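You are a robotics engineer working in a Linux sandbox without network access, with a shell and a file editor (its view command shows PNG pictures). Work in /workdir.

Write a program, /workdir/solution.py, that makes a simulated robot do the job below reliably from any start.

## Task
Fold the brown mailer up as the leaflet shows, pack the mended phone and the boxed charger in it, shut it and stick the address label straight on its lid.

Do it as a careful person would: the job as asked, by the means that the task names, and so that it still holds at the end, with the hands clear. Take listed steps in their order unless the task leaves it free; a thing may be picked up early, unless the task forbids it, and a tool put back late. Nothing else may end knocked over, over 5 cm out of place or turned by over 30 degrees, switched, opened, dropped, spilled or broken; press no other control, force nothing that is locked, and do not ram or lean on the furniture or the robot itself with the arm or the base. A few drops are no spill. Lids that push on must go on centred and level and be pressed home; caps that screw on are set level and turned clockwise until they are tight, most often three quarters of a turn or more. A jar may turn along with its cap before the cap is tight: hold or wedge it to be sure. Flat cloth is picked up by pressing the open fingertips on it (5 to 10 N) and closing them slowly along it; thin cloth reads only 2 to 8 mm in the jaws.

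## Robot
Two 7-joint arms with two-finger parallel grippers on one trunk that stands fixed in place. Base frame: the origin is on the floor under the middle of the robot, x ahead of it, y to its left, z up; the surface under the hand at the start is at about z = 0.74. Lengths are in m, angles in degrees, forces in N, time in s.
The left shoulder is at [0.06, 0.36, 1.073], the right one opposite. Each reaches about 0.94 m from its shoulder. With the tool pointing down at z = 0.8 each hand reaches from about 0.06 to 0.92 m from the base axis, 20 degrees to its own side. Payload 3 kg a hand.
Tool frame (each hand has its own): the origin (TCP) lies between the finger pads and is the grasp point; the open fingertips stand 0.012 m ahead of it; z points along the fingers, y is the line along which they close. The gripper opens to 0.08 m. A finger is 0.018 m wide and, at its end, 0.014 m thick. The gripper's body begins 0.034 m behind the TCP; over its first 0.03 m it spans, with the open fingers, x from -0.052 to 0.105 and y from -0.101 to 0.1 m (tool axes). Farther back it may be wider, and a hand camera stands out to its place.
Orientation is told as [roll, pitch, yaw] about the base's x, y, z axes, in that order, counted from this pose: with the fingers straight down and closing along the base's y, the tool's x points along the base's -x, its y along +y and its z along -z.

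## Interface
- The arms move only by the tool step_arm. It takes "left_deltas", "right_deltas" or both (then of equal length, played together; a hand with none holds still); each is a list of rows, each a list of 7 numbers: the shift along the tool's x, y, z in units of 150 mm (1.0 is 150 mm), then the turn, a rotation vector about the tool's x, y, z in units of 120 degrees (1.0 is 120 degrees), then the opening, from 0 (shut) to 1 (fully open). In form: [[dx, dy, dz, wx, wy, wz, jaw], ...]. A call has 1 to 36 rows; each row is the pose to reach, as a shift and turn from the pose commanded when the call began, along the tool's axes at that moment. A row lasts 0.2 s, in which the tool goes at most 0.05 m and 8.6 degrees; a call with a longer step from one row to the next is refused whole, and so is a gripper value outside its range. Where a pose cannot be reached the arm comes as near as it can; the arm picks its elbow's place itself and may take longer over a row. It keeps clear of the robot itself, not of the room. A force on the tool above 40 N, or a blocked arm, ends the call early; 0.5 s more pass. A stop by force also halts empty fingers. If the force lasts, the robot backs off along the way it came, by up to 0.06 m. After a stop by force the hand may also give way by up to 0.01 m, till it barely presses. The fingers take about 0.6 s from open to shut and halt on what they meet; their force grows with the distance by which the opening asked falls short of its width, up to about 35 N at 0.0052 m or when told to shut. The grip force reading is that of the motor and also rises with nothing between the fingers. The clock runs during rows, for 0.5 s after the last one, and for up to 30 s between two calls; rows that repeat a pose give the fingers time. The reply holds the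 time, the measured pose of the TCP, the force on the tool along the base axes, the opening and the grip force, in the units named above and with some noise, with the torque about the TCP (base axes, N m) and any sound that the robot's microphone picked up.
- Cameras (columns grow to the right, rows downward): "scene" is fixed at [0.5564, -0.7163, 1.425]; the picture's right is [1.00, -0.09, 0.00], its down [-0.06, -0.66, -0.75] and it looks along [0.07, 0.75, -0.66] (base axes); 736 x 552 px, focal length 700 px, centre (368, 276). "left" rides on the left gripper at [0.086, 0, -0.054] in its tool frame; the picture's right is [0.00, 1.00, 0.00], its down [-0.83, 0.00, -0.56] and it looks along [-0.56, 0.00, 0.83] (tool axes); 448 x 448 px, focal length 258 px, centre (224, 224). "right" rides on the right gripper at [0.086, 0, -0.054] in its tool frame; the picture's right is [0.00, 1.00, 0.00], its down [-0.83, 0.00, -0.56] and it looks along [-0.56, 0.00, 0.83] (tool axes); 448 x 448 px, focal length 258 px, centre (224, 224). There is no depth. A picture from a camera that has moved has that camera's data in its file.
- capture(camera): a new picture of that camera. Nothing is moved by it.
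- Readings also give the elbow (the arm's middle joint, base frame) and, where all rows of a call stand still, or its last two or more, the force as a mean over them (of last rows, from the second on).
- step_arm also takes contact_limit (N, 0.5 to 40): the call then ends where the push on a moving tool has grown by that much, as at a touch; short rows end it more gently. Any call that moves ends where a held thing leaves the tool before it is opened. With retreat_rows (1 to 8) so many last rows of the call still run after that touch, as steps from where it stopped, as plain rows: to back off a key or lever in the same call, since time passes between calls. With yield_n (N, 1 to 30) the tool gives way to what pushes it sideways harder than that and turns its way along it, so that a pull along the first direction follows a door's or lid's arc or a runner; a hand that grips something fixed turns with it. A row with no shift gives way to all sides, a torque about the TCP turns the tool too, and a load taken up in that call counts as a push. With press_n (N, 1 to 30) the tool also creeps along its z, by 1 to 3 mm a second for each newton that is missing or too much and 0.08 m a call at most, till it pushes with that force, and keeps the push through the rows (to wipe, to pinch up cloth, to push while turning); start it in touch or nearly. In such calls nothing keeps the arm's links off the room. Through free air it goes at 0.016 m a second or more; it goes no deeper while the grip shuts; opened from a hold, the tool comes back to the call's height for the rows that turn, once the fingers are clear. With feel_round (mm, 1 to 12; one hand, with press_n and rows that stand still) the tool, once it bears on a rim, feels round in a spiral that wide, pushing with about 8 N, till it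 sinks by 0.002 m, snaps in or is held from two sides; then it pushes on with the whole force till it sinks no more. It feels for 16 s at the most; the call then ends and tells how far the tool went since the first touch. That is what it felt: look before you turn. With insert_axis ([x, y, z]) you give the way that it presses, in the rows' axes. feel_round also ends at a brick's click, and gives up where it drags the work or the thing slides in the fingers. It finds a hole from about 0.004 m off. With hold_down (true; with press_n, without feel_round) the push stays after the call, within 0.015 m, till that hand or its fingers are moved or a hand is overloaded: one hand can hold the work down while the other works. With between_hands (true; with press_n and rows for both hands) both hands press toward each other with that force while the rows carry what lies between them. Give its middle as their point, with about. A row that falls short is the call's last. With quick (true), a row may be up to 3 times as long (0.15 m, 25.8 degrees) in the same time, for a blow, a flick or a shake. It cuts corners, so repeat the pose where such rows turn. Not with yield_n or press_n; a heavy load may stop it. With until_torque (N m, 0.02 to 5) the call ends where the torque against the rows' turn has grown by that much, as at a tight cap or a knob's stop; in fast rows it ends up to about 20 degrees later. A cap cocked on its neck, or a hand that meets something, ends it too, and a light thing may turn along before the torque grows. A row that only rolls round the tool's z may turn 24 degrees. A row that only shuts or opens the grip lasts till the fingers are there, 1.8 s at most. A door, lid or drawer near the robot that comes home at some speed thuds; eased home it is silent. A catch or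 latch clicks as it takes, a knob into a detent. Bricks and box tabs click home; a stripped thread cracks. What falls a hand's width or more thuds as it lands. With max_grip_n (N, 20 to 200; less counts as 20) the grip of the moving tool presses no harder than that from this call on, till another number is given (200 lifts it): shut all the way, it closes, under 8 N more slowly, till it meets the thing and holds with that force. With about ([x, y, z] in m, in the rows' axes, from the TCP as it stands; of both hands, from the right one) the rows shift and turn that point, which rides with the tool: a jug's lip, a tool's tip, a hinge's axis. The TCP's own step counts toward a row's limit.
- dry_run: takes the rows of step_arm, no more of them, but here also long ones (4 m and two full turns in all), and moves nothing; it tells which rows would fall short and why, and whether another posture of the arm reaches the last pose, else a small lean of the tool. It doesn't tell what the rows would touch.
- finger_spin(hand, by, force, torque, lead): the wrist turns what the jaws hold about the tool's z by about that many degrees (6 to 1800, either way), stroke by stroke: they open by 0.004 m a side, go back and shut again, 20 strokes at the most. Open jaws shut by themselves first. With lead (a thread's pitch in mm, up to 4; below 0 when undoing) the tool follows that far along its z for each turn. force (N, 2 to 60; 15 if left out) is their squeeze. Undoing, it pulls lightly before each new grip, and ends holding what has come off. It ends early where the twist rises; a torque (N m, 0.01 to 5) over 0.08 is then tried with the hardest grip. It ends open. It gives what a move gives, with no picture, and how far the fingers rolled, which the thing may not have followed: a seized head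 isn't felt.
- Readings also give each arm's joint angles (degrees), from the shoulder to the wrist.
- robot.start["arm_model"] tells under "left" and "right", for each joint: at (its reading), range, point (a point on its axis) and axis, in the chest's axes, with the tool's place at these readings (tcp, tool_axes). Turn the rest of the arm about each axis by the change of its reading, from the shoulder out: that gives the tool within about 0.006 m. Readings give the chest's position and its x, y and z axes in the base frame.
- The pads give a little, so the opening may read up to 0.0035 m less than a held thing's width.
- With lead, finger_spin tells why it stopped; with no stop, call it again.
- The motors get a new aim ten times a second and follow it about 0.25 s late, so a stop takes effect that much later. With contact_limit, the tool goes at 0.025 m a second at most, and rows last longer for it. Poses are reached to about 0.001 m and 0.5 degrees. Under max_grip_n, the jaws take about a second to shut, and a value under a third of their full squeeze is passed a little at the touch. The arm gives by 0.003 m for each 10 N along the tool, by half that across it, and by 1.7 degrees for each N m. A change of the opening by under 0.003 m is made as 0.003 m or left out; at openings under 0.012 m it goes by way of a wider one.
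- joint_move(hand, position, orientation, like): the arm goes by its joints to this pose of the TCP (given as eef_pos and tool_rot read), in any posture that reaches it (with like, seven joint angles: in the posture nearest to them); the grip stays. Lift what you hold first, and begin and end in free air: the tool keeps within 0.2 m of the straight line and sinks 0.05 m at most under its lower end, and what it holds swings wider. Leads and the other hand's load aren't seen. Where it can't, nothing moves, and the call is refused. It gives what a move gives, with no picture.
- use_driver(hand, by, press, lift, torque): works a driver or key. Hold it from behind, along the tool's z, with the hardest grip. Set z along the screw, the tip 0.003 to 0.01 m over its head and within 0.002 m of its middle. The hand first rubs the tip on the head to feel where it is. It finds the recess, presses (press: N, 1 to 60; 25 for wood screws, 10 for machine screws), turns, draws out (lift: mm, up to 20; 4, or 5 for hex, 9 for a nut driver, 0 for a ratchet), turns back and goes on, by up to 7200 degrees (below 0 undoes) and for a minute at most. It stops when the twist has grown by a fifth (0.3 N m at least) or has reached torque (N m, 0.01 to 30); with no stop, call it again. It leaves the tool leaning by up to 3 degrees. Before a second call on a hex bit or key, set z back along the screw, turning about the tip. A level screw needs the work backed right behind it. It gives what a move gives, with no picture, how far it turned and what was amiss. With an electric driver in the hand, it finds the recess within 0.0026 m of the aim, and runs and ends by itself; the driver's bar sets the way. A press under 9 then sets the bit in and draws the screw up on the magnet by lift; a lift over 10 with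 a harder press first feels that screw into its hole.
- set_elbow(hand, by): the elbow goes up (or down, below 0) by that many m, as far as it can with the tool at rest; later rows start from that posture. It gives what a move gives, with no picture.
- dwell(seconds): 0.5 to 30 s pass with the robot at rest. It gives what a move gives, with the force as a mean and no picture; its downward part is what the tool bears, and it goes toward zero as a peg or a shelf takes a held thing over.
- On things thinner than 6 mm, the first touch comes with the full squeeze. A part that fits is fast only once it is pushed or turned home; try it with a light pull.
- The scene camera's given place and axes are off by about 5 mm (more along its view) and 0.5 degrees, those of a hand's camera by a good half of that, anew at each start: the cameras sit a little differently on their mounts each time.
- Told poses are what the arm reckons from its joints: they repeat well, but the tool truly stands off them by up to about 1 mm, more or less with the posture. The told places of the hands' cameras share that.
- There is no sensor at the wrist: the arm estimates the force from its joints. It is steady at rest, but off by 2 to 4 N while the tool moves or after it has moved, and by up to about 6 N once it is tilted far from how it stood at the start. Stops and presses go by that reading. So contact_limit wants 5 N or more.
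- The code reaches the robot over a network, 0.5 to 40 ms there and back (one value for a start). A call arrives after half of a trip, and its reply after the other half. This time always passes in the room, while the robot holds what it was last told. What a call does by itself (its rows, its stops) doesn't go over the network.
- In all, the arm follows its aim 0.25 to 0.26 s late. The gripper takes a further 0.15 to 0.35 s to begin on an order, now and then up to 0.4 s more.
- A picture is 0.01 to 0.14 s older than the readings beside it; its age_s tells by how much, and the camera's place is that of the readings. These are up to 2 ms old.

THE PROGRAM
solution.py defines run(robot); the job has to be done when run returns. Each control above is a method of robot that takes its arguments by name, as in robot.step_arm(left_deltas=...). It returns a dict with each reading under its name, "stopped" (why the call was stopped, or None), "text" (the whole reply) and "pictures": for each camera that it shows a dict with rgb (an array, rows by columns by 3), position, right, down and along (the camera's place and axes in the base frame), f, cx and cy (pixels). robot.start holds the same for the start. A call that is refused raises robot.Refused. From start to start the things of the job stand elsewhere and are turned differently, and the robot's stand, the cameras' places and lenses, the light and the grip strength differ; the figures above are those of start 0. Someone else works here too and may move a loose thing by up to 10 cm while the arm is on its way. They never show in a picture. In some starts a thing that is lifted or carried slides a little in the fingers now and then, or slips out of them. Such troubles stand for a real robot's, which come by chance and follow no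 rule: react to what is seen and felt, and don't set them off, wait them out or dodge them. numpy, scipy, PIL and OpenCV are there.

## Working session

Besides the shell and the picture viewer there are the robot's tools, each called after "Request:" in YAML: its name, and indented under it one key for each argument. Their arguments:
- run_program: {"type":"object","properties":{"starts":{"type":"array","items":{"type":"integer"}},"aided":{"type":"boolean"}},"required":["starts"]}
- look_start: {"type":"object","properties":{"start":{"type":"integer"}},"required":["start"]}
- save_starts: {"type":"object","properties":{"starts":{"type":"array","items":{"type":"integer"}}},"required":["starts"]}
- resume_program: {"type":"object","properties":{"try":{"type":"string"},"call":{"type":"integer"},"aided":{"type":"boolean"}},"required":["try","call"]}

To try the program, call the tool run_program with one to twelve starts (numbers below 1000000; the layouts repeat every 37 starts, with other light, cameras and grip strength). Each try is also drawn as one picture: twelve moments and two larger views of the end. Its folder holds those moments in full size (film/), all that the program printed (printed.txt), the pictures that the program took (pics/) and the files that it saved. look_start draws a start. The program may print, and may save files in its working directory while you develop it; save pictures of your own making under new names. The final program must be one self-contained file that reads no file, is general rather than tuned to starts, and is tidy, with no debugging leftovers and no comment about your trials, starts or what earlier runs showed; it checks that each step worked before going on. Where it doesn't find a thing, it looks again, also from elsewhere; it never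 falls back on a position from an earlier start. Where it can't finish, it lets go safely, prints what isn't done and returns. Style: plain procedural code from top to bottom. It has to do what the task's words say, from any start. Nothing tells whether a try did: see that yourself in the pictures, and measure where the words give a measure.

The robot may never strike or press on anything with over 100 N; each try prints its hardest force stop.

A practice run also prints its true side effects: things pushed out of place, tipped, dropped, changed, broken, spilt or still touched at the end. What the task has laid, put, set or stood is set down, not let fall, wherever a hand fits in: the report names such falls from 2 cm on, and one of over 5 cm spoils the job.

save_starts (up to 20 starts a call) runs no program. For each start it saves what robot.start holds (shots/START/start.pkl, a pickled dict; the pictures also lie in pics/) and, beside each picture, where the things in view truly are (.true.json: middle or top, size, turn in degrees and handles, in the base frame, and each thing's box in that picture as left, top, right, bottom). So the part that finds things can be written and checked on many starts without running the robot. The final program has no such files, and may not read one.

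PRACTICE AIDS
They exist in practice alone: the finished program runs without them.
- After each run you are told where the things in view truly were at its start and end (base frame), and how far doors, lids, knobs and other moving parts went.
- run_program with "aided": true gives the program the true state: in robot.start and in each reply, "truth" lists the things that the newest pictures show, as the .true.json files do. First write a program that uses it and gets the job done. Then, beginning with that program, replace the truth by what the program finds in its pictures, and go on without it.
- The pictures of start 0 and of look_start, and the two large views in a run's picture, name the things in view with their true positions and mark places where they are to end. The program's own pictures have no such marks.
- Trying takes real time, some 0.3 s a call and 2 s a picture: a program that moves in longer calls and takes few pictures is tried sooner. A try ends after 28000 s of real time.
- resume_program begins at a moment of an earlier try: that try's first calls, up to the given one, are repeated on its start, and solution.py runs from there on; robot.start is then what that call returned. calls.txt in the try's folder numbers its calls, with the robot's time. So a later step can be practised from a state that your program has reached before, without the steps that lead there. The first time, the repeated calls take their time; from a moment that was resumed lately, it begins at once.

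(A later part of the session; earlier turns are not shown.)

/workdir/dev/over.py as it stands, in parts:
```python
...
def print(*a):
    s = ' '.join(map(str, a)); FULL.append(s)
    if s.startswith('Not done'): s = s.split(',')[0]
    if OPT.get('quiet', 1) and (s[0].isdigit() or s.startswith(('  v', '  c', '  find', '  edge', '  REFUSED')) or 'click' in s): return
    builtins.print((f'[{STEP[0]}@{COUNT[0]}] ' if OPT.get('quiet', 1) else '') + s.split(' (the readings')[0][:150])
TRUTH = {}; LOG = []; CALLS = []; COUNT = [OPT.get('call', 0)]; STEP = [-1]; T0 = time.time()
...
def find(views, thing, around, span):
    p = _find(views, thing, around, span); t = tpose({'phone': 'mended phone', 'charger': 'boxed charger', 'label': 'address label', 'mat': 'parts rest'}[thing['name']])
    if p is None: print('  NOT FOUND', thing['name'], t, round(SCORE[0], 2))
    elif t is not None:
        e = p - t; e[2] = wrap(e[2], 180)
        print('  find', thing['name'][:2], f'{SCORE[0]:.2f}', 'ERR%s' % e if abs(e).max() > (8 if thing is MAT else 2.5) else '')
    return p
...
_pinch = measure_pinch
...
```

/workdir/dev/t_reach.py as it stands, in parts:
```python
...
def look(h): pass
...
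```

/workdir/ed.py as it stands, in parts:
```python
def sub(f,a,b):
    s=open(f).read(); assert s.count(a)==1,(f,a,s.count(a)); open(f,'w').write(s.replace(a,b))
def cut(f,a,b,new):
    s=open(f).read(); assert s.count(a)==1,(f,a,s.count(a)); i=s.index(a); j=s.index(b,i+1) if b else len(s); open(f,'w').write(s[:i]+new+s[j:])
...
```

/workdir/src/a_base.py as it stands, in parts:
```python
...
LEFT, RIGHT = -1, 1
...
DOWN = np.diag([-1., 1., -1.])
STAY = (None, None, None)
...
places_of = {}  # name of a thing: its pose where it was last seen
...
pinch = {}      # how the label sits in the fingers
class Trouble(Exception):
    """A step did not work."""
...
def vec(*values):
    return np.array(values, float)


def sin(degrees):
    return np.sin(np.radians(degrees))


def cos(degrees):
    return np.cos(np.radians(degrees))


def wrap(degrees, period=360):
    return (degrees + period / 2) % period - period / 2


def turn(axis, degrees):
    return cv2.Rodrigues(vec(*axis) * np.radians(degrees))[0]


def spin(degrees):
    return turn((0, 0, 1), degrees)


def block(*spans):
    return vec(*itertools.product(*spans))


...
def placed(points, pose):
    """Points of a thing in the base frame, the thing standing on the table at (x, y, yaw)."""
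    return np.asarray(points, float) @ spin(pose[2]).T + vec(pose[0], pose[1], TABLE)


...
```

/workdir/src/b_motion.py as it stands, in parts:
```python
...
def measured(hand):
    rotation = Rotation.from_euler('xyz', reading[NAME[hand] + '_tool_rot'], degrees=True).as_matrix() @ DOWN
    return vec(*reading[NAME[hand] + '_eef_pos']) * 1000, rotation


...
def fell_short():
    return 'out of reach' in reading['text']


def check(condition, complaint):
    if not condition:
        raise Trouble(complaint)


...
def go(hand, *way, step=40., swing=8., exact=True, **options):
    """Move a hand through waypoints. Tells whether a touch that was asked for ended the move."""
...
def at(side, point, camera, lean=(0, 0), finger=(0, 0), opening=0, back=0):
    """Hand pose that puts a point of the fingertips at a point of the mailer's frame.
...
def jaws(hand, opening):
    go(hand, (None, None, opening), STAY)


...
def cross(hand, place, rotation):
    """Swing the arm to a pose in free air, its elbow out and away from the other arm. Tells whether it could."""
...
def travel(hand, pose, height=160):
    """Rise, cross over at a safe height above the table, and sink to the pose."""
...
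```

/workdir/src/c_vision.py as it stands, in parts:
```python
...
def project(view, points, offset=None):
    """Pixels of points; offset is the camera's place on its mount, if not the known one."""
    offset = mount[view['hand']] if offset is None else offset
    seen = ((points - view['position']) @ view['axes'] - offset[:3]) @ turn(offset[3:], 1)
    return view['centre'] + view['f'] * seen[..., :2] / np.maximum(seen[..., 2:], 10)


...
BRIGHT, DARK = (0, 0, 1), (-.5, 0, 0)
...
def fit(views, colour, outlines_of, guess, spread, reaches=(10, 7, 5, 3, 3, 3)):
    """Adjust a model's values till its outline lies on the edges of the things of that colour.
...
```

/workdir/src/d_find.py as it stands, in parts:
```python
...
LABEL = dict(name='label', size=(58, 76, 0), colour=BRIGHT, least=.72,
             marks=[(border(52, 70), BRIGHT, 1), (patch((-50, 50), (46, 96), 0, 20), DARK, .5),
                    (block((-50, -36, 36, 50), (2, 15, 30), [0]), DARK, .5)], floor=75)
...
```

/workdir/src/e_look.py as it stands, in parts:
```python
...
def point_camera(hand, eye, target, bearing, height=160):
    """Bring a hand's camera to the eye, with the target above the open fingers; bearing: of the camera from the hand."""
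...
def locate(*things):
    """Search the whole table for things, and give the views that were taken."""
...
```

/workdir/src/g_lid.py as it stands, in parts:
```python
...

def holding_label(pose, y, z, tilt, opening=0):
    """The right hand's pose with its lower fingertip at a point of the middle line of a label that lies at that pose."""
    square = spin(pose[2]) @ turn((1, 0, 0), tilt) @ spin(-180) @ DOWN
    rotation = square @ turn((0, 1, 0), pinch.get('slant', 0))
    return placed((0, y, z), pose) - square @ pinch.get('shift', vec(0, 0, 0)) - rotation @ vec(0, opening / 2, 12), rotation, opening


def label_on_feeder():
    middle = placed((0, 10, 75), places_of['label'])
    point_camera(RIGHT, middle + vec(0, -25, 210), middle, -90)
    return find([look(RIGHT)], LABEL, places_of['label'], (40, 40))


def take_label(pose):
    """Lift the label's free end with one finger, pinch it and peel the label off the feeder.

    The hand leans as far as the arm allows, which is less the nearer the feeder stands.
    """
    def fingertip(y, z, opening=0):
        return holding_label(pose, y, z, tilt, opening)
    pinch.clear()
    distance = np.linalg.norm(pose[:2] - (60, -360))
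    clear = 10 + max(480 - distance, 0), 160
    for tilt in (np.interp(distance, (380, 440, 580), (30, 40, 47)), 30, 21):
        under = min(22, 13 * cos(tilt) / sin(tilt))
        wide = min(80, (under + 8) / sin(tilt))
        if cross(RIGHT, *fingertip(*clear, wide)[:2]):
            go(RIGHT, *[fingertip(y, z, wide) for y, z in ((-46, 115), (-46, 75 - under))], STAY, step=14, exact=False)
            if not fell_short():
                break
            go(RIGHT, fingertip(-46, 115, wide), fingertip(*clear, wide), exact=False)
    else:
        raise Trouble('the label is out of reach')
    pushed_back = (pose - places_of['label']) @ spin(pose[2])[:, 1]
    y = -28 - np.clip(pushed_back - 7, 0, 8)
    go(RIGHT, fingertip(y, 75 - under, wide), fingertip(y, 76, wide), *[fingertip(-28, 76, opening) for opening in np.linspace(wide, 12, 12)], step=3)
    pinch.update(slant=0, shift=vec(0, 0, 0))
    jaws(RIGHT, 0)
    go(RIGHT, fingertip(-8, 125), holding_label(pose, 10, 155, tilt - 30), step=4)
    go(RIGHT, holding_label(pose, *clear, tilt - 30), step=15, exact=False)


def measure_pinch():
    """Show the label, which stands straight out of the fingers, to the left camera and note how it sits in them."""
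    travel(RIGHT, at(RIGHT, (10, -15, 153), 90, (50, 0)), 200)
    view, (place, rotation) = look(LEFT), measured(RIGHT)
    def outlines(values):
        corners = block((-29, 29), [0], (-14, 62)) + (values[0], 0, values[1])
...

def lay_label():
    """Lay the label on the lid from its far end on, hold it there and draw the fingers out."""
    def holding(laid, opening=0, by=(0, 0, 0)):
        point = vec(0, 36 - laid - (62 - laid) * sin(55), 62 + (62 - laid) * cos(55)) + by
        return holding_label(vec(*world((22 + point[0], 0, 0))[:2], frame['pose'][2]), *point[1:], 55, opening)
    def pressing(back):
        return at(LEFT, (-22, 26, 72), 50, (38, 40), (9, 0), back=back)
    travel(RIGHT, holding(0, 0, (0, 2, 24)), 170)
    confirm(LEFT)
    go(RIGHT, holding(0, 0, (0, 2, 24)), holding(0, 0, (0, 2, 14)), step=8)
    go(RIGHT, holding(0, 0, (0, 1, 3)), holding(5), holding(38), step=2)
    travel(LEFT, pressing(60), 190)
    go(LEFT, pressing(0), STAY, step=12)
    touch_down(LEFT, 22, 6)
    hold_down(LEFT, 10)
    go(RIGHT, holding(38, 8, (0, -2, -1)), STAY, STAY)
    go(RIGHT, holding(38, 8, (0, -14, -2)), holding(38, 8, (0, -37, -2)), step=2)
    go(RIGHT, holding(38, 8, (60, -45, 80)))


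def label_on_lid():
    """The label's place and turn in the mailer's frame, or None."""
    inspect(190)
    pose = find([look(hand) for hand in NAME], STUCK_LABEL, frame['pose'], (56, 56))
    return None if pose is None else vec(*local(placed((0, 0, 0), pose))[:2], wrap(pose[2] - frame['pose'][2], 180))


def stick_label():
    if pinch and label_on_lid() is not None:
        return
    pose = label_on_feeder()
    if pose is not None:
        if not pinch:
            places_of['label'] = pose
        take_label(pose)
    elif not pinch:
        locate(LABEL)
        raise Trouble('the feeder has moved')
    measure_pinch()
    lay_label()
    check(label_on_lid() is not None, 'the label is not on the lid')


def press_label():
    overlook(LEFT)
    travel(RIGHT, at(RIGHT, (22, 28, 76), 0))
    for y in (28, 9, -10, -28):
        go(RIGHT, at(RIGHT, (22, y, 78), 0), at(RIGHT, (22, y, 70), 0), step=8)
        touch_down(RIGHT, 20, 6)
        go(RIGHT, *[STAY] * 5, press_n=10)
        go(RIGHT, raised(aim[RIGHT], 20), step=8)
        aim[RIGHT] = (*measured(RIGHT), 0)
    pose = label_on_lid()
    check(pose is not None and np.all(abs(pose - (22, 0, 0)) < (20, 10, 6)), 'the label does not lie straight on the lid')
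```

```bash
cd /workdir && cat src/c_vision.py; cat dev/over.py; cat mk.py; cat ed.py
```

```text
# ---------------------------------------------------------------- pictures

def robot_solids():
    """Rough shapes of both hands and forearms in the base frame."""
    solids = []
    for hand in NAME:
        place, rotation = measured(hand)
        parts = [block((-32, 32), (-103, 103), (-36, -100)), block((-54, 0), (-20, 20), (-40, -80))]
        for side in NAME:
            inner = gap(hand) / 2
            parts.append(np.r_[block((-10, 10), side * (inner + vec(-1, 15)), (13, -7)),
                               block((-11, 11), side * (inner + vec(4, 26)), (-23, -36))])
        parts += [block((20, 110), (-20, 20), (-40, -100)), block((-60, 60), (-60, 90), (-100, -260))]
        solids += [part @ rotation.T + place for part in parts]
        bulk = block(*[(-70, 70)] * 3)
        solids.append(np.r_[bulk + place - 210 * rotation[:, 2], bulk + vec(*reading[NAME[hand] + '_elbow']) * 1000])
    return solids


def project(view, points, offset=None):
    """Pixels of points; offset is the camera's place on its mount, if not the known one."""
    offset = mount[view['hand']] if offset is None else offset
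    seen = ((points - view['position']) @ view['axes'] - offset[:3]) @ turn(offset[3:], 1)
    return view['centre'] + view['f'] * seen[..., :2] / np.maximum(seen[..., 2:], 10)


def cover(view, outlines):
    mask = np.zeros(view['logs'].shape[:2], np.uint8)
    for pixels in outlines:
        cv2.fillConvexPoly(mask, cv2.convexHull(np.int32(pixels * 16)), 1, shift=4)
    return mask


def sample(image, pixels, outside=0):
    spots = np.float32(pixels).reshape(-1, pixels.shape[-2], 2)
    values = [cv2.remap(image, spots[row:row + 30000], None, cv2.INTER_LINEAR, borderValue=outside)
              for row in range(0, len(spots), 30000)]
    return np.concatenate(values).reshape(pixels.shape[:-1] + image.shape[2:])


def make_view(hand, picture):
    view = dict(hand=hand, position=vec(*picture['position']) * 1000, f=picture['f'],
                centre=vec(picture['cx'], picture['cy']) - .5,
                axes=np.column_stack([picture['right'], picture['down'], picture['along']]),
                logs=np.log(cv2.GaussianBlur(np.float32(picture['rgb']), (0, 0), .8) + 6))
    solids = robot_solids()
    own = solids[:4] if hand == LEFT else solids[7:11]
    other = solids[7:] if hand == LEFT else solids[:7]
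    ahead = [solid for solid in own + other if ((solid - view['position']) @ view['axes'][:, 2] > 10).any()]
    view['hidden'] = cv2.dilate(cover(view, [project(view, solid) for solid in ahead]), np.ones((13, 13), np.uint8))
    return view


def look(hand):
    return make_view(hand, robot.capture(camera=NAME[hand])['pictures'][NAME[hand]])


BROWN, GREEN, BLUE = (1, -.3, -.7), (-1, 1.3, -.3), (-.7, -.3, 1)
BRIGHT, DARK = (0, 0, 1), (-.5, 0, 0)


def tint(view, colour):
    """How strongly each pixel has a colour. Ratios of the channels keep shadows out of it."""
    return view['logs'] @ np.float32(colour)


def edge_offsets(view, image, outlines, reach):
    """Find the picture's edges near the rim of a set of convex outlines.

    Gives for each sampled point of the rim: the two corners that it lies between, its share of the
    way, the outward normal, how far out the edge lies and how strong it is.
    """
    pixels, mask = np.concatenate(outlines), cover(view, outlines)
    points, first = [], 0
    for outline in outlines:
        hull = first + cv2.convexHull(np.float32(outline), returnPoints=False).ravel()
        for a, b in zip(hull, np.roll(hull, -1)):
            length = min(np.linalg.norm(pixels[b] - pixels[a]), 600)
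            points += [(a, b, step / length) for step in np.arange(3, length - 2, 4)]
        first += len(outline)
    a, b, share = vec(*points).reshape(-1, 3).T
    a, b = a.astype(int), b.astype(int)
    along = pixels[b] - pixels[a]
    normal = along[:, ::-1] * (1, -1) / np.linalg.norm(along, axis=1, keepdims=True)
    steps = np.arange(-reach - 2, reach + 2.1, .5)
    lines = (pixels[a] + share[:, None] * along)[:, None] + steps[:, None] * normal[:, None]
    keep = ~sample(mask, lines[:, (steps >= 2) & (steps <= 5)]).any(1) & ~sample(view['hidden'], lines, 1).any(1)
    profile = sample(image, lines)[keep]
    drop = (profile[:, :-6] + profile[:, 1:-5] + profile[:, 2:-4] - profile[:, 4:-2] - profile[:, 5:-1] - profile[:, 6:]) / 3
    best = np.argmax(drop[:, 1:-1] * (1 - .5 * (steps[4:-4] / reach) ** 2), 1) + 1
    before, peak, after = (drop[np.arange(len(best)), best + shift] for shift in (-1, 0, 1))
    offset = steps[best + 3] + np.clip(.25 * (after - before) / np.maximum(2 * peak - before - after, 1e-6), -.5, .5)
    return a[keep], b[keep], share[keep], normal[keep], offset, peak


def fit(views, colour, outlines_of, guess, spread, reaches=(10, 7, 5, 3, 3, 3)):
    """Adjust a model's values till its outline lies on the edges of the things of that colour.

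    outlines_of(values) gives the outlines in each view. Tells the values and the share of the rim that was found.
    """
    values, images = vec(*guess), [tint(view, colour) for view in views]
    for reach in reaches:
        outlines = outlines_of(values)
        nudged = [outlines_of(values + nudge) for nudge in np.eye(len(values)) * .05]
        slopes, offsets, strengths = [], [], []
        for index, view in enumerate(views):
            a, b, share, normal, offset, strength = edge_offsets(view, images[index], outlines[index], reach)
            moves = (np.stack([np.concatenate(other[index]) for other in nudged]) - np.concatenate(outlines[index])) / .05
            slopes.append(((moves[:, a] + share[:, None] * (moves[:, b] - moves[:, a])) * normal).sum(2).T)
            offsets.append(offset)
            strengths.append(strength)
        slopes, offsets, strengths = map(np.concatenate, (slopes, offsets, strengths))
        if len(offsets) < 12:
            return values, 0.
        trust, step = np.clip(strengths / .05 - .5, 0, 1), np.zeros(len(values))
        for _ in range(6):
            weights = .25 * trust / (1 + ((offsets - slopes @ step) / (reach / 4)) ** 2) ** 2
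            step = np.linalg.solve(slopes.T * weights @ slopes + np.diag(1 / vec(*spread) ** 2),
                                   slopes.T @ (weights * offsets) + (guess - values) / vec(*spread) ** 2)
        values += step
    return values, np.mean((trust > .3) & (abs(offsets - slopes @ step) < 1.5))


def search(views, marks, around, span, step, yaws):
    """The pose near a place at which a thing's marks show best, and how well they show.

    Each mark is (points of the thing, colour, weight). Points that no view shows count as nothing.
    """
    layers = []
    for points, colour, weight in marks:
        images = [tint(view, colour) for view in views]
        layers.append([np.dstack([np.clip(image - np.percentile(image[view['hidden'] == 0], 35), 0, .5), image * 0 + 1])
                       * np.float32(1 - view['hidden'])[..., None] for view, image in zip(views, images)])
    for _ in range(2):
        places = block(*[middle + np.arange(-(reach // step), reach // step + 1) * step for middle, reach in zip(around, span)], [0])
        scores = np.zeros((len(yaws), len(places)))
        for (points, _, weight), images in zip(marks, layers):
            for index, yaw in enumerate(yaws):
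                spots = places[:, None] + placed(points, (0, 0, yaw))
                sums = sum(sample(image, project(view, spots)) for view, image in zip(views, images))
                scores[index] += weight * (sums[..., 0] / np.maximum(sums[..., 1], 1)).mean(1)
        yaw, place = np.unravel_index(scores.argmax(), scores.shape)
        pose = vec(*places[place, :2], yaws[yaw])
        around, span, step = pose, (1.5 * step, 1.5 * step), step / 4
        yaws = pose[2] + (yaws[1] - yaws[0]) * np.linspace(-1, 1, 9)
    return pose, scores.max()


def best_cover(views, colour, solids_of, values, expected):
    """Of some values of a model, the one at which its solids cover the colour in the views best."""
    scores = -abs(values - expected) / 20
    for view in views:
        def covered(value):
            return cover(view, [project(view, solid) for solid in solids_of(value)])
        image, clear, mask = tint(view, colour), view['hidden'] == 0, covered(expected)
        ring = cv2.dilate(mask, np.ones((31, 31), np.uint8)) - mask
        if (mask * clear).any() and (ring * clear).any():
            inside, outside = np.percentile(image[clear & (mask > 0)], 35), np.median(image[clear & (ring > 0)])
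            image = np.clip(image - (inside + outside) / 2, -.1, .1) * clear
            scores += [(image * covered(value)).sum() for value in values]
    return float(values[scores.argmax()])


# ======== practice overlay
import pickle, base64, zlib, time
np.set_printoptions(precision=1, suppress=True, linewidth=200)
import builtins
FULL = []
def print(*a):
    s = ' '.join(map(str, a)); FULL.append(s)
    if s.startswith('Not done'): s = s.split(',')[0]
    if OPT.get('quiet', 1) and (s[0].isdigit() or s.startswith(('  v', '  c', '  find', '  edge', '  REFUSED')) or 'click' in s): return
    builtins.print((f'[{STEP[0]}@{COUNT[0]}] ' if OPT.get('quiet', 1) else '') + s.split(' (the readings')[0][:150])
TRUTH = {}; LOG = []; CALLS = []; COUNT = [OPT.get('call', 0)]; STEP = [-1]; T0 = time.time()
class Counted:
    def __init__(s, r): s.r = r; s.start = r.start; s.Refused = r.Refused
    def __getattr__(s, k):
        f = getattr(s.r, k)
        def g(**kw):
            COUNT[0] += 1
            try: out = f(**kw)
            except s.Refused as why: print('  REFUSED', k, kw.get('hand'), str(why)[:90]); raise
            for l in out.get('text', '').split('\n'):
                if 'heard' in l or 'out of reach' in l: print('  @%d' % COUNT[0], l[:170])
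            if k != 'capture': CALLS.append((COUNT[0], k, {a: b for a, b in out.items() if a not in ('pictures', 'truth')}))
            if out.get('stopped') and 'as much as was asked' not in out['stopped'] and frame:
                for h in (NAME if 'held thing' not in out['stopped'] else ()):
                    print(f"  STOP@{COUNT[0]} {NAME[h][0]} tcp[{I(local(vec(*out[NAME[h] + '_eef_pos']) * 1000))}] F[{I(vec(*out[NAME[h] + '_wrist_force']) @ frame['axes'])}] q[{I(out[NAME[h] + '_joint angles'])}]")
                if OPT.get('strict') and 'held thing' not in out['stopped']:
                    for c in ('scene', 'left', 'right'): s.capture(camera=c)
            if k == 'capture':
                TRUTH.update({t['name']: t for t in out.get('truth') or []})
                LOG.append(dict(n=COUNT[0], step=STEP[0], cam=kw['camera'], truth=out.get('truth'), frame=frame.get('pose'), bend=dict(bend), locked=set(locked), mount=dict(mount), reading={a: b for a, b in reading.items() if a not in ('pictures', 'truth', 'arm_model', 'text')}))
            return out
        return g
def tname(p): return 'brown mailer ' + {'tuck': 'tuck flap'}.get(p, p) if isinstance(p, str) else f"brown mailer {NAME[p[1]]} {p[0].replace('wing', 'lid wing')}"
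def sname(p): return (p[0] + p.split()[-1][:2] if ' ' in p else p[:2]) if isinstance(p, str) else NAME[p[1]][0] + sname(p[0])
def tpose(n): t = TRUTH.get(n); return None if t is None else vec(t['centre'][0] * 1000, t['centre'][1] * 1000, t['yaw'])
def I(v): return ','.join(f'{x:.0f}' for x in v)
LAST = {}
_measure = measure_mailer
def measure_mailer(views):
    ok = _measure(views); t = tpose('brown mailer'); s = ''
    if t is not None:
        e = frame['pose'] - t; e[2] = wrap(e[2])
        if abs(e).max() > 1.3 or not ok: s += f' ERR{e.round(1)}' + ('' if ok else ' LOST')
        if TRUTH['brown mailer']['tilt'] > 1: s += f" tilt{TRUTH['brown mailer']['tilt']}"
    for p in PANELS:
        a = TRUTH.get(tname(p), {}).get('now')
        if a is None: continue
        if abs(a - bend.get(p, 0)) > 7: s += f' {sname(p)}={a:.0f}({bend.get(p, 0):.0f})'
        elif abs(a - LAST.get(p, 0)) > 4: s += f' {sname(p)}={a:.0f}'
        else: continue
        LAST[p] = a
    if s: print('  ' + ('c' if len(views) == 1 else 'v') + s)
    TRUTH.clear(); return ok
_find = find
def find(views, thing, around, span):
    p = _find(views, thing, around, span); t = tpose({'phone': 'mended phone', 'charger': 'boxed charger', 'label': 'address label', 'mat': 'parts rest'}[thing['name']])
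    if p is None: print('  NOT FOUND', thing['name'], t, round(SCORE[0], 2))
    elif t is not None:
        e = p - t; e[2] = wrap(e[2], 180)
        print('  find', thing['name'][:2], f'{SCORE[0]:.2f}', 'ERR%s' % e if abs(e).max() > (8 if thing is MAT else 2.5) else '')
    return p
def state(tag='', cams=('right', 'left')):
    TRUTH.clear()
    for c in cams: robot.capture(camera=c)
    t = tpose('brown mailer'); A = ' '.join(f"{sname(p)}={TRUTH[tname(p)]['now']:.1f}" for p in PANELS if tname(p) in TRUTH and sname(p) in OPT.get('show', '').split())
    F = ' '.join(f"{NAME[h][0].upper()}[{I(vec(*reading[NAME[h] + '_wrist_force']) @ frame['axes'])}]g{gap(h):.0f}" for h in NAME)
    if 'address label' in TRUTH and STEP[0] > 22: L = TRUTH['address label']; A += f" lab[{I((vec(*L['centre']) * 1000 - placed((0, 0, 75), places_of['label'])) @ spin(places_of['label'][2]))}]/{L['tilt']:.0f}"
    print('  v' if OPT.get('hush') else '   ', tag, A, '' if t is None else f"d={I(local(vec(*t[:2], 740))[:2])},{wrap(t[2] - frame['pose'][2]):.0f} t{TRUTH['brown mailer']['tilt']}", F); TRUTH.clear()
_go = go
def go(hand, *way, **o):
    import inspect as ins
    try: return _go(hand, *way, **o)
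    finally:
        fs = [f for f in ins.stack(0)[1:5] if f.function not in ('go', 'jaws')]
        if fs and fs[0].function in OPT.get('trace', '').split(): state(f'{fs[0].function[:7]}:{fs[0].lineno}', OPT.get('cams', ('right', 'left')))
_search = search; SCORE = [0]
def search(*a):
    r = _search(*a); SCORE[0] = r[1]; return r
_pinch = measure_pinch
def measure_pinch():
    _pinch(); t = TRUTH.get('address label'); p, R = measured(RIGHT); print('  v pinch', pinch, t and (vec(*t['centre']) * 1000 - p) @ R)
_onlid = label_on_lid
def label_on_lid():
    r = _onlid(); print('  v label', r); return r
SAVED = ('aim', 'mount', 'frame', 'bend', 'locked', 'places_of', 'room', 'unsure', 'pinch'); STATES = {}
_achieve = achieve
def achieve(what, step, *a):
    STEP[0] += 1
    if STEP[0] < OPT.get('first', 0) or STEP[0] in OPT.get('skip', ()): return
    if STEP[0] > OPT.get('last', 99): raise Trouble('end')
    if STEP[0] == OPT.get('first', 0) and 'state' in OPT:
        z = pickle.loads(zlib.decompress(base64.b64decode(OPT['state'])))
        for k in SAVED: globals()[k].clear(); globals()[k].update(z.get(k, ()))
        reading.update(z['reading']); LAST.update(bend)
    STATES[STEP[0]] = COUNT[0], pickle.dumps({**{k: globals()[k] for k in SAVED}, 'reading': {a: b for a, b in reading.items() if a not in ('pictures', 'truth', 'arm_model')}})
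    print(f'{STEP[0]}@{COUNT[0]} {what}')
    try: _achieve(what, step, *a)
    finally:
        pickle.dump((STATES, LOG, CALLS), open('log.pkl', 'wb'))
    if step is survey: print('  edge', room['edge'], 'goal', room['goal'], 'err', wrap(frame['pose'] - tpose('brown mailer')) if 'brown mailer' in TRUTH else '')
_withdraw = withdraw; FAILS = [0]
def withdraw():
    FAILS[0] += 1
    if FAILS[0] >= OPT.get('strict', 99):
        print('   T', ' '.join(f"{sname(p)}={t['now']:.0f}" for t in sum([robot.capture(camera=c).get('truth') or [] for c in ('scene',)], []) for p in PANELS if tname(p) == t['name'] and abs(t['now']) > 2))
        for c in ('left', 'right'): robot.capture(camera=c)
        raise Trouble('strict')
    _withdraw()
_run = run
def run(r):
    try: _run(Counted(r))
    finally: print(f'real {time.time() - T0:.0f} s'); open('full.txt', 'w').write('\n'.join(FULL))
#!/usr/bin/env python3
"""mk.py final | mk.py "dict(opts)" [run step]: builds solution.py (with the practice overlay unless final)"""
import sys,glob,pickle,base64,zlib,py_compile
s=''.join(open(f).read() for f in sorted(glob.glob('/workdir/src/*.py')))
if sys.argv[1]!='final':
    o=eval(sys.argv[1])
    if len(sys.argv)>2:
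        d=glob.glob(f'/workdir/runs/{sys.argv[2]}*')[0]; n,z=pickle.load(open(d+'/log.pkl','rb'))[0][int(sys.argv[3])]
        o.update(first=int(sys.argv[3]),call=n,state=base64.b64encode(zlib.compress(z)).decode()); print('resume',d.split('/')[-1],n)
    s+=f'\n\nOPT = {o!r}\n'+open('/workdir/dev/over.py').read()+''.join(open('/workdir/dev/'+f).read() for f in o.get('extra','').split())
open('/workdir/solution.py','w').write(s); py_compile.compile('/workdir/solution.py',doraise=True)
def sub(f,a,b):
    s=open(f).read(); assert s.count(a)==1,(f,a,s.count(a)); open(f,'w').write(s.replace(a,b))
def cut(f,a,b,new):
    s=open(f).read(); assert s.count(a)==1,(f,a,s.count(a)); i=s.index(a); j=s.index(b,i+1) if b else len(s); open(f,'w').write(s[:i]+new+s[j:])
A,B,C,D,E,F,G,H=['/workdir/src/'+n+'.py' for n in 'a_base b_motion c_vision d_find e_look f_fold g_lid h_run'.split()]; O='/workdir/dev/over.py'
```

```bash
cd /workdir && cat dev/t_kin4.py; cat dev/kin.py | head -60; cat dev/common.py; cat dev/t_room.py
```

```text
exec(open('/workdir/dev/t_kin3.py').read().split("for n,cap")[0])
for n,cap in ((19,164),(28,160.5),(25,158),(1,158)):
    load(LY[n][1]); pose=places_of['label']
    distance = np.linalg.norm(pose[:2] - (60, -360)); clear = 10 + max(480 - distance, 0), 160
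    for tilt in ((30,24,20) if n!=1 else ()):
      for s0 in ((0,-10,-18) if n==19 else (0,10,20)):
        under = min(22, 13 * cos(tilt) / sin(tilt)); wide = min(80, (under + 8) / sin(tilt))
        pinch.update(slant=0,shift=vec(0,0,0))
        def f(y,z,o=0,roll=0):
            pinch['slant']=roll; return holding_label(pose,y,z,tilt,o)
        aim[RIGHT]=f(*clear,wide,s0); q=nearest(RIGHT,*aim[RIGHT][:2],like_of(RIGHT,aim[RIGHT][1]))
        Q,e=follow2(RIGHT,q,rows_along(RIGHT,[f(-46,100,wide,s0),f(-46,75-under,wide,s0),f(-28,76,wide,s0),f(-28,76,0,s0)],8,3),cap); aim[RIGHT]=f(-28,76,0,s0); q=Q[-1]
        Q2,e2=follow2(RIGHT,q,rows_along(RIGHT,[f(0,110,0,s0+10),f(45,140,0,35),f(max(clear[0],45),160,0,35)],8,3),cap)
        print(n,tilt,s0,'pick',q,rep(Q,e),'peel',rep(Q2,e2),Q2[-1])
exec(open('/workdir/dev/common.py').read())
_st=pickle.load(open(glob.glob('/workdir/shots/*/start.pkl')[0],'rb'))
AM={LEFT:_st['arm_model']['left'],RIGHT:_st['arm_model']['right']}
def fk(h,q):
    m=AM[h]; R=np.eye(3); t=vec(0,0,1073); P=[];A=[]
    for a,p,x,at0 in zip(q,m['point'],m['axis'],m['at']):
        p=vec(*p)*1000; x=vec(*x)/np.linalg.norm(x); P.append(R@p+t); A.append(R@x); F=turn(x,a-at0); t=t+R@(p-F@p); R=R@F
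    tcp=R@(vec(*m['tcp'])*1000)+t; T=R@np.array(m['tool_axes']).T
    J=np.array([np.r_[np.cross(a,tcp-p),a*200] for p,a in zip(P,A)]).T*np.pi/180
    return tcp,T,J,P
def ik(h,q,pos,rot,n=30,home=None,k=0):
    q=vec(*q); lo,hi=np.array(AM[h]['range']).T
    for _ in range(n):
        p,T,J,_=fk(h,q); e=np.r_[pos-p,Rotation.from_matrix(rot@T.T).as_rotvec()*200]
        if abs(e).max()<.2: break
        d=J.T@np.linalg.solve(J@J.T+np.eye(6)*.02,e); d*=min(1,8/abs(d).max()); q=np.clip(q+d,lo,hi)
    return q,abs(e).max()
def follow(h,q,rows):
    Q=[];err=0
    for p,R,_ in rows: q,e=ik(h,q,p,R); Q.append(q); err=max(err,e)
    return np.array(Q),err
import sys,glob,pickle,re,numpy as np
src=''.join(open(f).read() for f in sorted(glob.glob('/workdir/src/*.py')))
exec(src)
np.set_printoptions(precision=0,suppress=True,linewidth=200)
def layouts(step=1):
    out={}
    for d in sorted(glob.glob('/workdir/runs/0[5-9]*_start*')):
        try: S=pickle.load(open(d+'/log.pkl','rb'))[0]
        except Exception: continue
        if 0 in S and step in S: out[int(d.split('start')[-1])%37]=(d,pickle.loads(S[step][1]))
    return dict(sorted(out.items()))
def load(z):
    for k in ('aim','mount','frame','bend','locked','places_of','room','unsure','pinch'): globals()[k].clear(); globals()[k].update(z.get(k,()))
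exec(open('/workdir/dev/common.py').read())
LY=pickle.load(open('/workdir/dev/ly.pkl','rb'))
def clear(dist,rects,pose):
    return sample(dist,((placed(rims(*rects),pose)[:,:2]-CORNER)[None,:,::-1]/CELL),-99).min()
for n,(d,z) in LY.items():
    load(z); room['tall']=room['tall']|shade([body(LABEL,places_of['label'])]); T=distance_from(room['tall']); g=plan_work_pose(); set_frame(g)
    P=[vec(*world((0,y,0))[:2],g[2]) for y in (0,15,30)]
    a=vec(*[clear(T,[(264,344,-20,20)],p) for p in P]); b=vec(*[clear(T,[(264,344,-88,-48),(200,264,-160,50)],p) for p in P])
    if a.min()<20: print(n,g,a,b)
src/ complete draft written. ./mk.py "dict(last=5,trace='kink',show='fwa')" [run step] builds with overlay dev/over.py (resume: prints call number); ./mk.py final = clean build.
ctx8: run 057: flow works to stand_lid_up. Runs are parallel (15 min). New: back wall by grip, wings squeezed flat (rest 93), one-hand close with lean-40 pin. ./pr.sh run start lo hi ; ./lg.py run start from to; vt.run_views/restore
ctx9: fixes 1-8 of summary in; go() single hand; unsure set; pinch (label pose in fingers), lies_in_box, label_on_lid written (to be checked on pictures)
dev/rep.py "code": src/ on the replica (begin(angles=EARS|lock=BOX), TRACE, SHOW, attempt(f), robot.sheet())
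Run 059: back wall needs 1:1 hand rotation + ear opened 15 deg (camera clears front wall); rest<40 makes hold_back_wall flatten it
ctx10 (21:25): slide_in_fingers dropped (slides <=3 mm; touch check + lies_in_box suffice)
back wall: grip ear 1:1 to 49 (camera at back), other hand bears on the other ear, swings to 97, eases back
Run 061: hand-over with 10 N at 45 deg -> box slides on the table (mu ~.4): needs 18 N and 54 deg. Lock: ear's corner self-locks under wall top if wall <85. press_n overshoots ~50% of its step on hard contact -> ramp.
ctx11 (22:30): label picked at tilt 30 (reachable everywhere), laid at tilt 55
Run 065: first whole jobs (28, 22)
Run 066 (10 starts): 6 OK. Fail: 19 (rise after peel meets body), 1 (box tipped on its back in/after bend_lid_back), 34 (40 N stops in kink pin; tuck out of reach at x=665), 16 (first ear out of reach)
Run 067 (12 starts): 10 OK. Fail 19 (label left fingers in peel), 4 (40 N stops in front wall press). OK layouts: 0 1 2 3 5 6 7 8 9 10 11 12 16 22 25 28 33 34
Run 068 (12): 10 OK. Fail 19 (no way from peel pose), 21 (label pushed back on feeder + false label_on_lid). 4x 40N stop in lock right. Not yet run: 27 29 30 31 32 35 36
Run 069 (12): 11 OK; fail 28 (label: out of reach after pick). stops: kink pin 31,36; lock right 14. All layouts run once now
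```

```bash
cd /workdir && cat dev/t_kin3.py | head -40; cat > /tmp/p1.py <<'EOF'
from ed import *
cut(G,'def holding_label(','def label_on_feeder','''def holding_label(pose, y, z, tilt, opening=0, slant=0, shift=(0, 0, 0)):
    """The right hand's pose with its lower fingertip at a point of the middle line of a label that lies at that pose.

    tilt: how far the hand leans along the label; slant and shift: how it is turned and set off in the label's plane.
    """
    square = spin(pose[2]) @ turn((1, 0, 0), tilt) @ spin(-180) @ DOWN
    rotation = square @ turn((0, 1, 0), slant)
    return placed((0, y, z), pose) - square @ shift - rotation @ vec(0, opening / 2, 12), rotation, opening


''')
cut(G,'def label_on_feeder','def lay_label','''def label_on_feeder():
    known = places_of['label']
    middle = placed((0, 10, 75), known)
    point_camera(RIGHT, middle + vec(0, -25, 210), middle, -90)
    pose = find([look(RIGHT)], LABEL, known, (40, 40))
    return None if pose is None or abs(wrap(pose[2] - known[2])) > 30 else pose


def take_label(pose):
    """Lift the label's free end with one finger, pinch it and peel the label off the feeder.

    The nearer the feeder stands to the shoulder, the less the hand can lean back and the more it has to lean inward.
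    """
    def fingertip(y, z, opening=0):
        return holding_label(pose, y, z + 9 * sin(slant), tilt, opening, slant)
    distance = np.linalg.norm(pose[:2] - (60, -360))
    cramped = np.interp(distance, (400, 480), (1, 0))
    slant, clear = cramped * np.interp(pose[1], (-460, -400), (0, 20)), (10 + max(480 - distance, 0), 160)
    for tilt in (np.interp(distance, (380, 440, 580), (30, 40, 47)), 30, 21):
        under = min(22, 13 * cos(tilt) / sin(tilt))
        wide = min(80, (under + 8) / sin(tilt))
        over = fingertip(-46, 115 - 15 * cramped, wide)
        if cross(RIGHT, *fingertip(*clear, wide)[:2]):
            go(RIGHT, over, fingertip(-46, 75 - under, wide), STAY, step=14, exact=False)
            if not fell_short():
                break
            go(RIGHT, over, fingertip(*clear, wide), exact=False)
    else:
        raise Trouble('the label is out of reach')
    pushed_back = (pose - places_of['label']) @ spin(pose[2])[:, 1]
    y = -28 - np.clip(pushed_back - 7, 0, 8)
    go(RIGHT, fingertip(y, 75 - under, wide), fingertip(y, 76, wide), *[fingertip(-28, 76, opening) for opening in np.linspace(wide, 12, 12)], step=3)
    pinch.update(slant=slant, shift=vec(0, 0, 0))
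    jaws(RIGHT, 0)
    peeled = tilt - 30 * (1 - cramped), 0, 35 * cramped
    go(RIGHT, holding_label(pose, -8 + 8 * cramped, 125 - 15 * cramped, tilt, 0, slant + 10 * cramped),
       holding_label(pose, 10 + 35 * cramped, 155 - 15 * cramped, *peeled), step=4, exact=False)
    go(RIGHT, holding_label(pose, *clear, *peeled), step=15, exact=False)


def measure_pinch():
    """Show the fingers to the left camera and note how the label sticks out of them. Tells whether it is there."""
    travel(RIGHT, at(RIGHT, (10, -15, 153), 90, (50, 0)), 200)
    view, (place, rotation) = look(LEFT), measured(RIGHT)
    def outlines(values):
        corners = block((-29, 29), [0], (-14, 62)) + (values[0], 0, values[1])
        return [[project(view, place + 12 * rotation[:, 2] + corners @ (rotation @ turn((0, 1, 0), -values[2])).T)]]
    guesses = block((-8, 0, 8), (0, 8), pinch['slant'] + vec(-12, 0, 12))
    values, found = max((fit([view], BRIGHT, outlines, guess, (5, 5, 8)) for guess in guesses), key=lambda result: result[1])
    if found > .5:
        pinch.update(slant=values[2], shift=vec(values[0], 0, values[1]))
    return found > .5


''')
sub(G,"*point[1:], 55, opening)","*point[1:], 55, opening, **pinch)")
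cut(G,'def stick_label','def press_label','''def stick_label():
    if pinch and label_on_lid() is not None:
        return
    if not (pinch and measure_pinch()):
        pose = label_on_feeder()
        if pose is None and not pinch:
            locate(LABEL)
        check(pose is not None, 'the label is not on the feeder')
        if not pinch:
            places_of['label'] = pose
        take_label(pose)
        check(measure_pinch(), 'the label is not in the fingers')
    lay_label()
    check(label_on_lid() is not None, 'the label is not on the lid')


''')
sub(O,"    _pinch(); t = TRUTH.get('address label'); p, R = measured(RIGHT); print('  v pinch', pinch, t and (vec(*t['centre']) * 1000 - p) @ R)",
"    r = _pinch(); t = TRUTH.get('address label'); p, R = measured(RIGHT); print('  v pinch', r, pinch, t and (vec(*t['centre']) * 1000 - p) @ R); return r")
EOF
cp -r src src_075; PYTHONPATH=. python3 /tmp/p1.py
```

```text
exec(open('/workdir/dev/t_kin2.py').read().split("if __name__")[0])
def follow2(h,q,rows,cap):
    Q=[];err=0
    for p,R,_ in rows:
        q,e=ik(h,q,p,R)
        for _ in range(10):
            if q[3]<=cap: break
            nv=np.linalg.svd(fk(h,q)[2])[2][-1]
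            if abs(nv[3])<.02: break
            q,e=ik(h,q-nv*np.sign(nv[3])*min(2,(q[3]-cap)/abs(nv[3])+.01),p,R)
        Q.append(q); err=max(err,e)
    return np.array(Q),err
for n,cap in ((19,164),(28,160.5),(25,158),(5,160),(1,158),(22,160),(20,160)):
    load(LY[n][1]); pose=places_of['label']
    distance = np.linalg.norm(pose[:2] - (60, -360)); clear = 10 + max(480 - distance, 0), 160
    tilt=np.interp(distance, (380, 440, 580), (30, 40, 47)); under = min(22, 13 * cos(tilt) / sin(tilt)); wide = min(80, (under + 8) / sin(tilt))
    pinch.update(slant=0,shift=vec(0,0,0))
    def f(y,z,o=0,t=0,roll=0):
        pinch['slant']=roll; return holding_label(pose,y,z,tilt-t,o)
    aim[RIGHT]=f(*clear,wide); q=nearest(RIGHT,*aim[RIGHT][:2],like_of(RIGHT,aim[RIGHT][1]))
    Q,e=follow2(RIGHT,q,rows_along(RIGHT,[f(-46,115,wide),f(-46,75-under,wide),f(-28,76,wide),f(-28,76)],8,3),cap); aim[RIGHT]=f(-28,76); q=Q[-1]
    print(n,'pick',q,rep(Q,e))
    for name,way in (('old',[f(-8,125),f(10,155),f(*clear)]),('untilt',[f(-8,125),f(10,155,0,30),f(*clear,0,30)]),('back',[f(5,108),f(45,140),f(max(clear[0],45),160)]),
        ('back+in',[f(5,108),f(45,140,0,0,30),f(max(clear[0],45),160,0,0,30)]),('back+out',[f(5,108),f(45,140,0,0,-30),f(max(clear[0],45),160,0,0,-30)]),
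        ('low',[f(5,104),f(70,120),f(max(clear[0],70),140)])):
        Q,e=follow2(RIGHT,q,rows_along(RIGHT,way,8,3),cap); print('   ',name,rep(Q,e),Q[-1])
```

```bash
cd /workdir && ls runs | tail -20; cat runs/075*start48*/printed.txt; cat lg.py | head -30; grep -n "" runs/075*start48*/calls.txt | sed -n 545,575p | cut -c1-220
```

```text
073_start28
074_start28
075_start37
075_start39
075_start43
075_start44
075_start48
075_start53
075_start56
075_start62
075_start65
075_start68
075_start70
075_start73
076_start43
076_start44
076_start48
076_start56
076_start62
076_start68
Could not make room: a finger met something beside the phone
Could not stand the lid up: stopped (left hand): the force on the tool passed its limit at 40 N (the readings are from after the stop) (hand on the other arm); the commanded pose is now the measured one
Could not stand the lid up: stopped (right hand): the force on the tool passed its limit at 40 N (the readings are from after the stop); the commanded pose is now the measured one
The mailer is folded, packed, shut and labelled.
#!/usr/bin/env python3
"""lg.py run start from to : calls in the mailer's frame"""
import sys,glob,pickle,numpy as np
d=glob.glob(f'/workdir/runs/{sys.argv[1]}_start{sys.argv[2]}')[0]
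S,L,C=pickle.load(open(d+'/log.pkl','rb'))
a,b=int(sys.argv[3]),int(sys.argv[4]); hands=sys.argv[5] if len(sys.argv)>5 else 'lr'
fr=[l['frame'] for l in L if l['n']<=a+12 and l['frame'] is not None][-1]
c,s=np.cos(np.radians(fr[2])),np.sin(np.radians(fr[2])); A=np.array([[c,-s,0],[s,c,0],[0,0,1]]); O=np.array([fr[0],fr[1],740])
I=lambda v:','.join(f'{x:.0f}' for x in v)
print('frame',fr.round(1))
for n,k,r in C:
    if a<=n<=b: print(n,k[:5],f"{r['clock']:.0f}",*[f"{h[0]}[{I((np.array(r[h+'_eef_pos'])*1000-O)@A)}] F[{I(np.array(r[h+'_wrist_force'])@A)}] g{r[h+'_finger_gap']*1000:.0f}" for h in('left','right') if h[0] in hands],(r['stopped'] or '')[:30])
545:545 1030.9 s step_arm
546:546 1033.4 s step_arm
547:547 1038.7 s step_arm
548:548 1039.8 s step_arm
549:549 1041.7 s step_arm
550:550 1043.0 s step_arm
551:551 1044.1 s joint_move
552:552 1045.2 s step_arm
553:553 1045.2 s capture
554:554 1046.4 s step_arm
555:555 1047.9 s joint_move
556:556 1049.5 s joint_move
557:557 1049.6 s capture
558:558 1049.6 s capture
559:559 1052.5 s joint_move
560:560 1054.6 s step_arm
561:561 1058.4 s step_arm
562:562 1059.9 s step_arm
563:563 1059.9 s capture
564:564 1062.5 s joint_move
565:565 1064.4 s step_arm
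566:566 1065.7 s step_arm
567:567 1067.0 s step_arm
568:568 1074.8 s step_arm
569:569 1076.9 s step_arm
570:570 1078.6 s step_arm
571:571 1080.3 s step_arm
572:572 1082.0 s step_arm
573:573 1083.9 s step_arm
574:574 1084.7 s step_arm
575:575 1086.5 s joint_move
```

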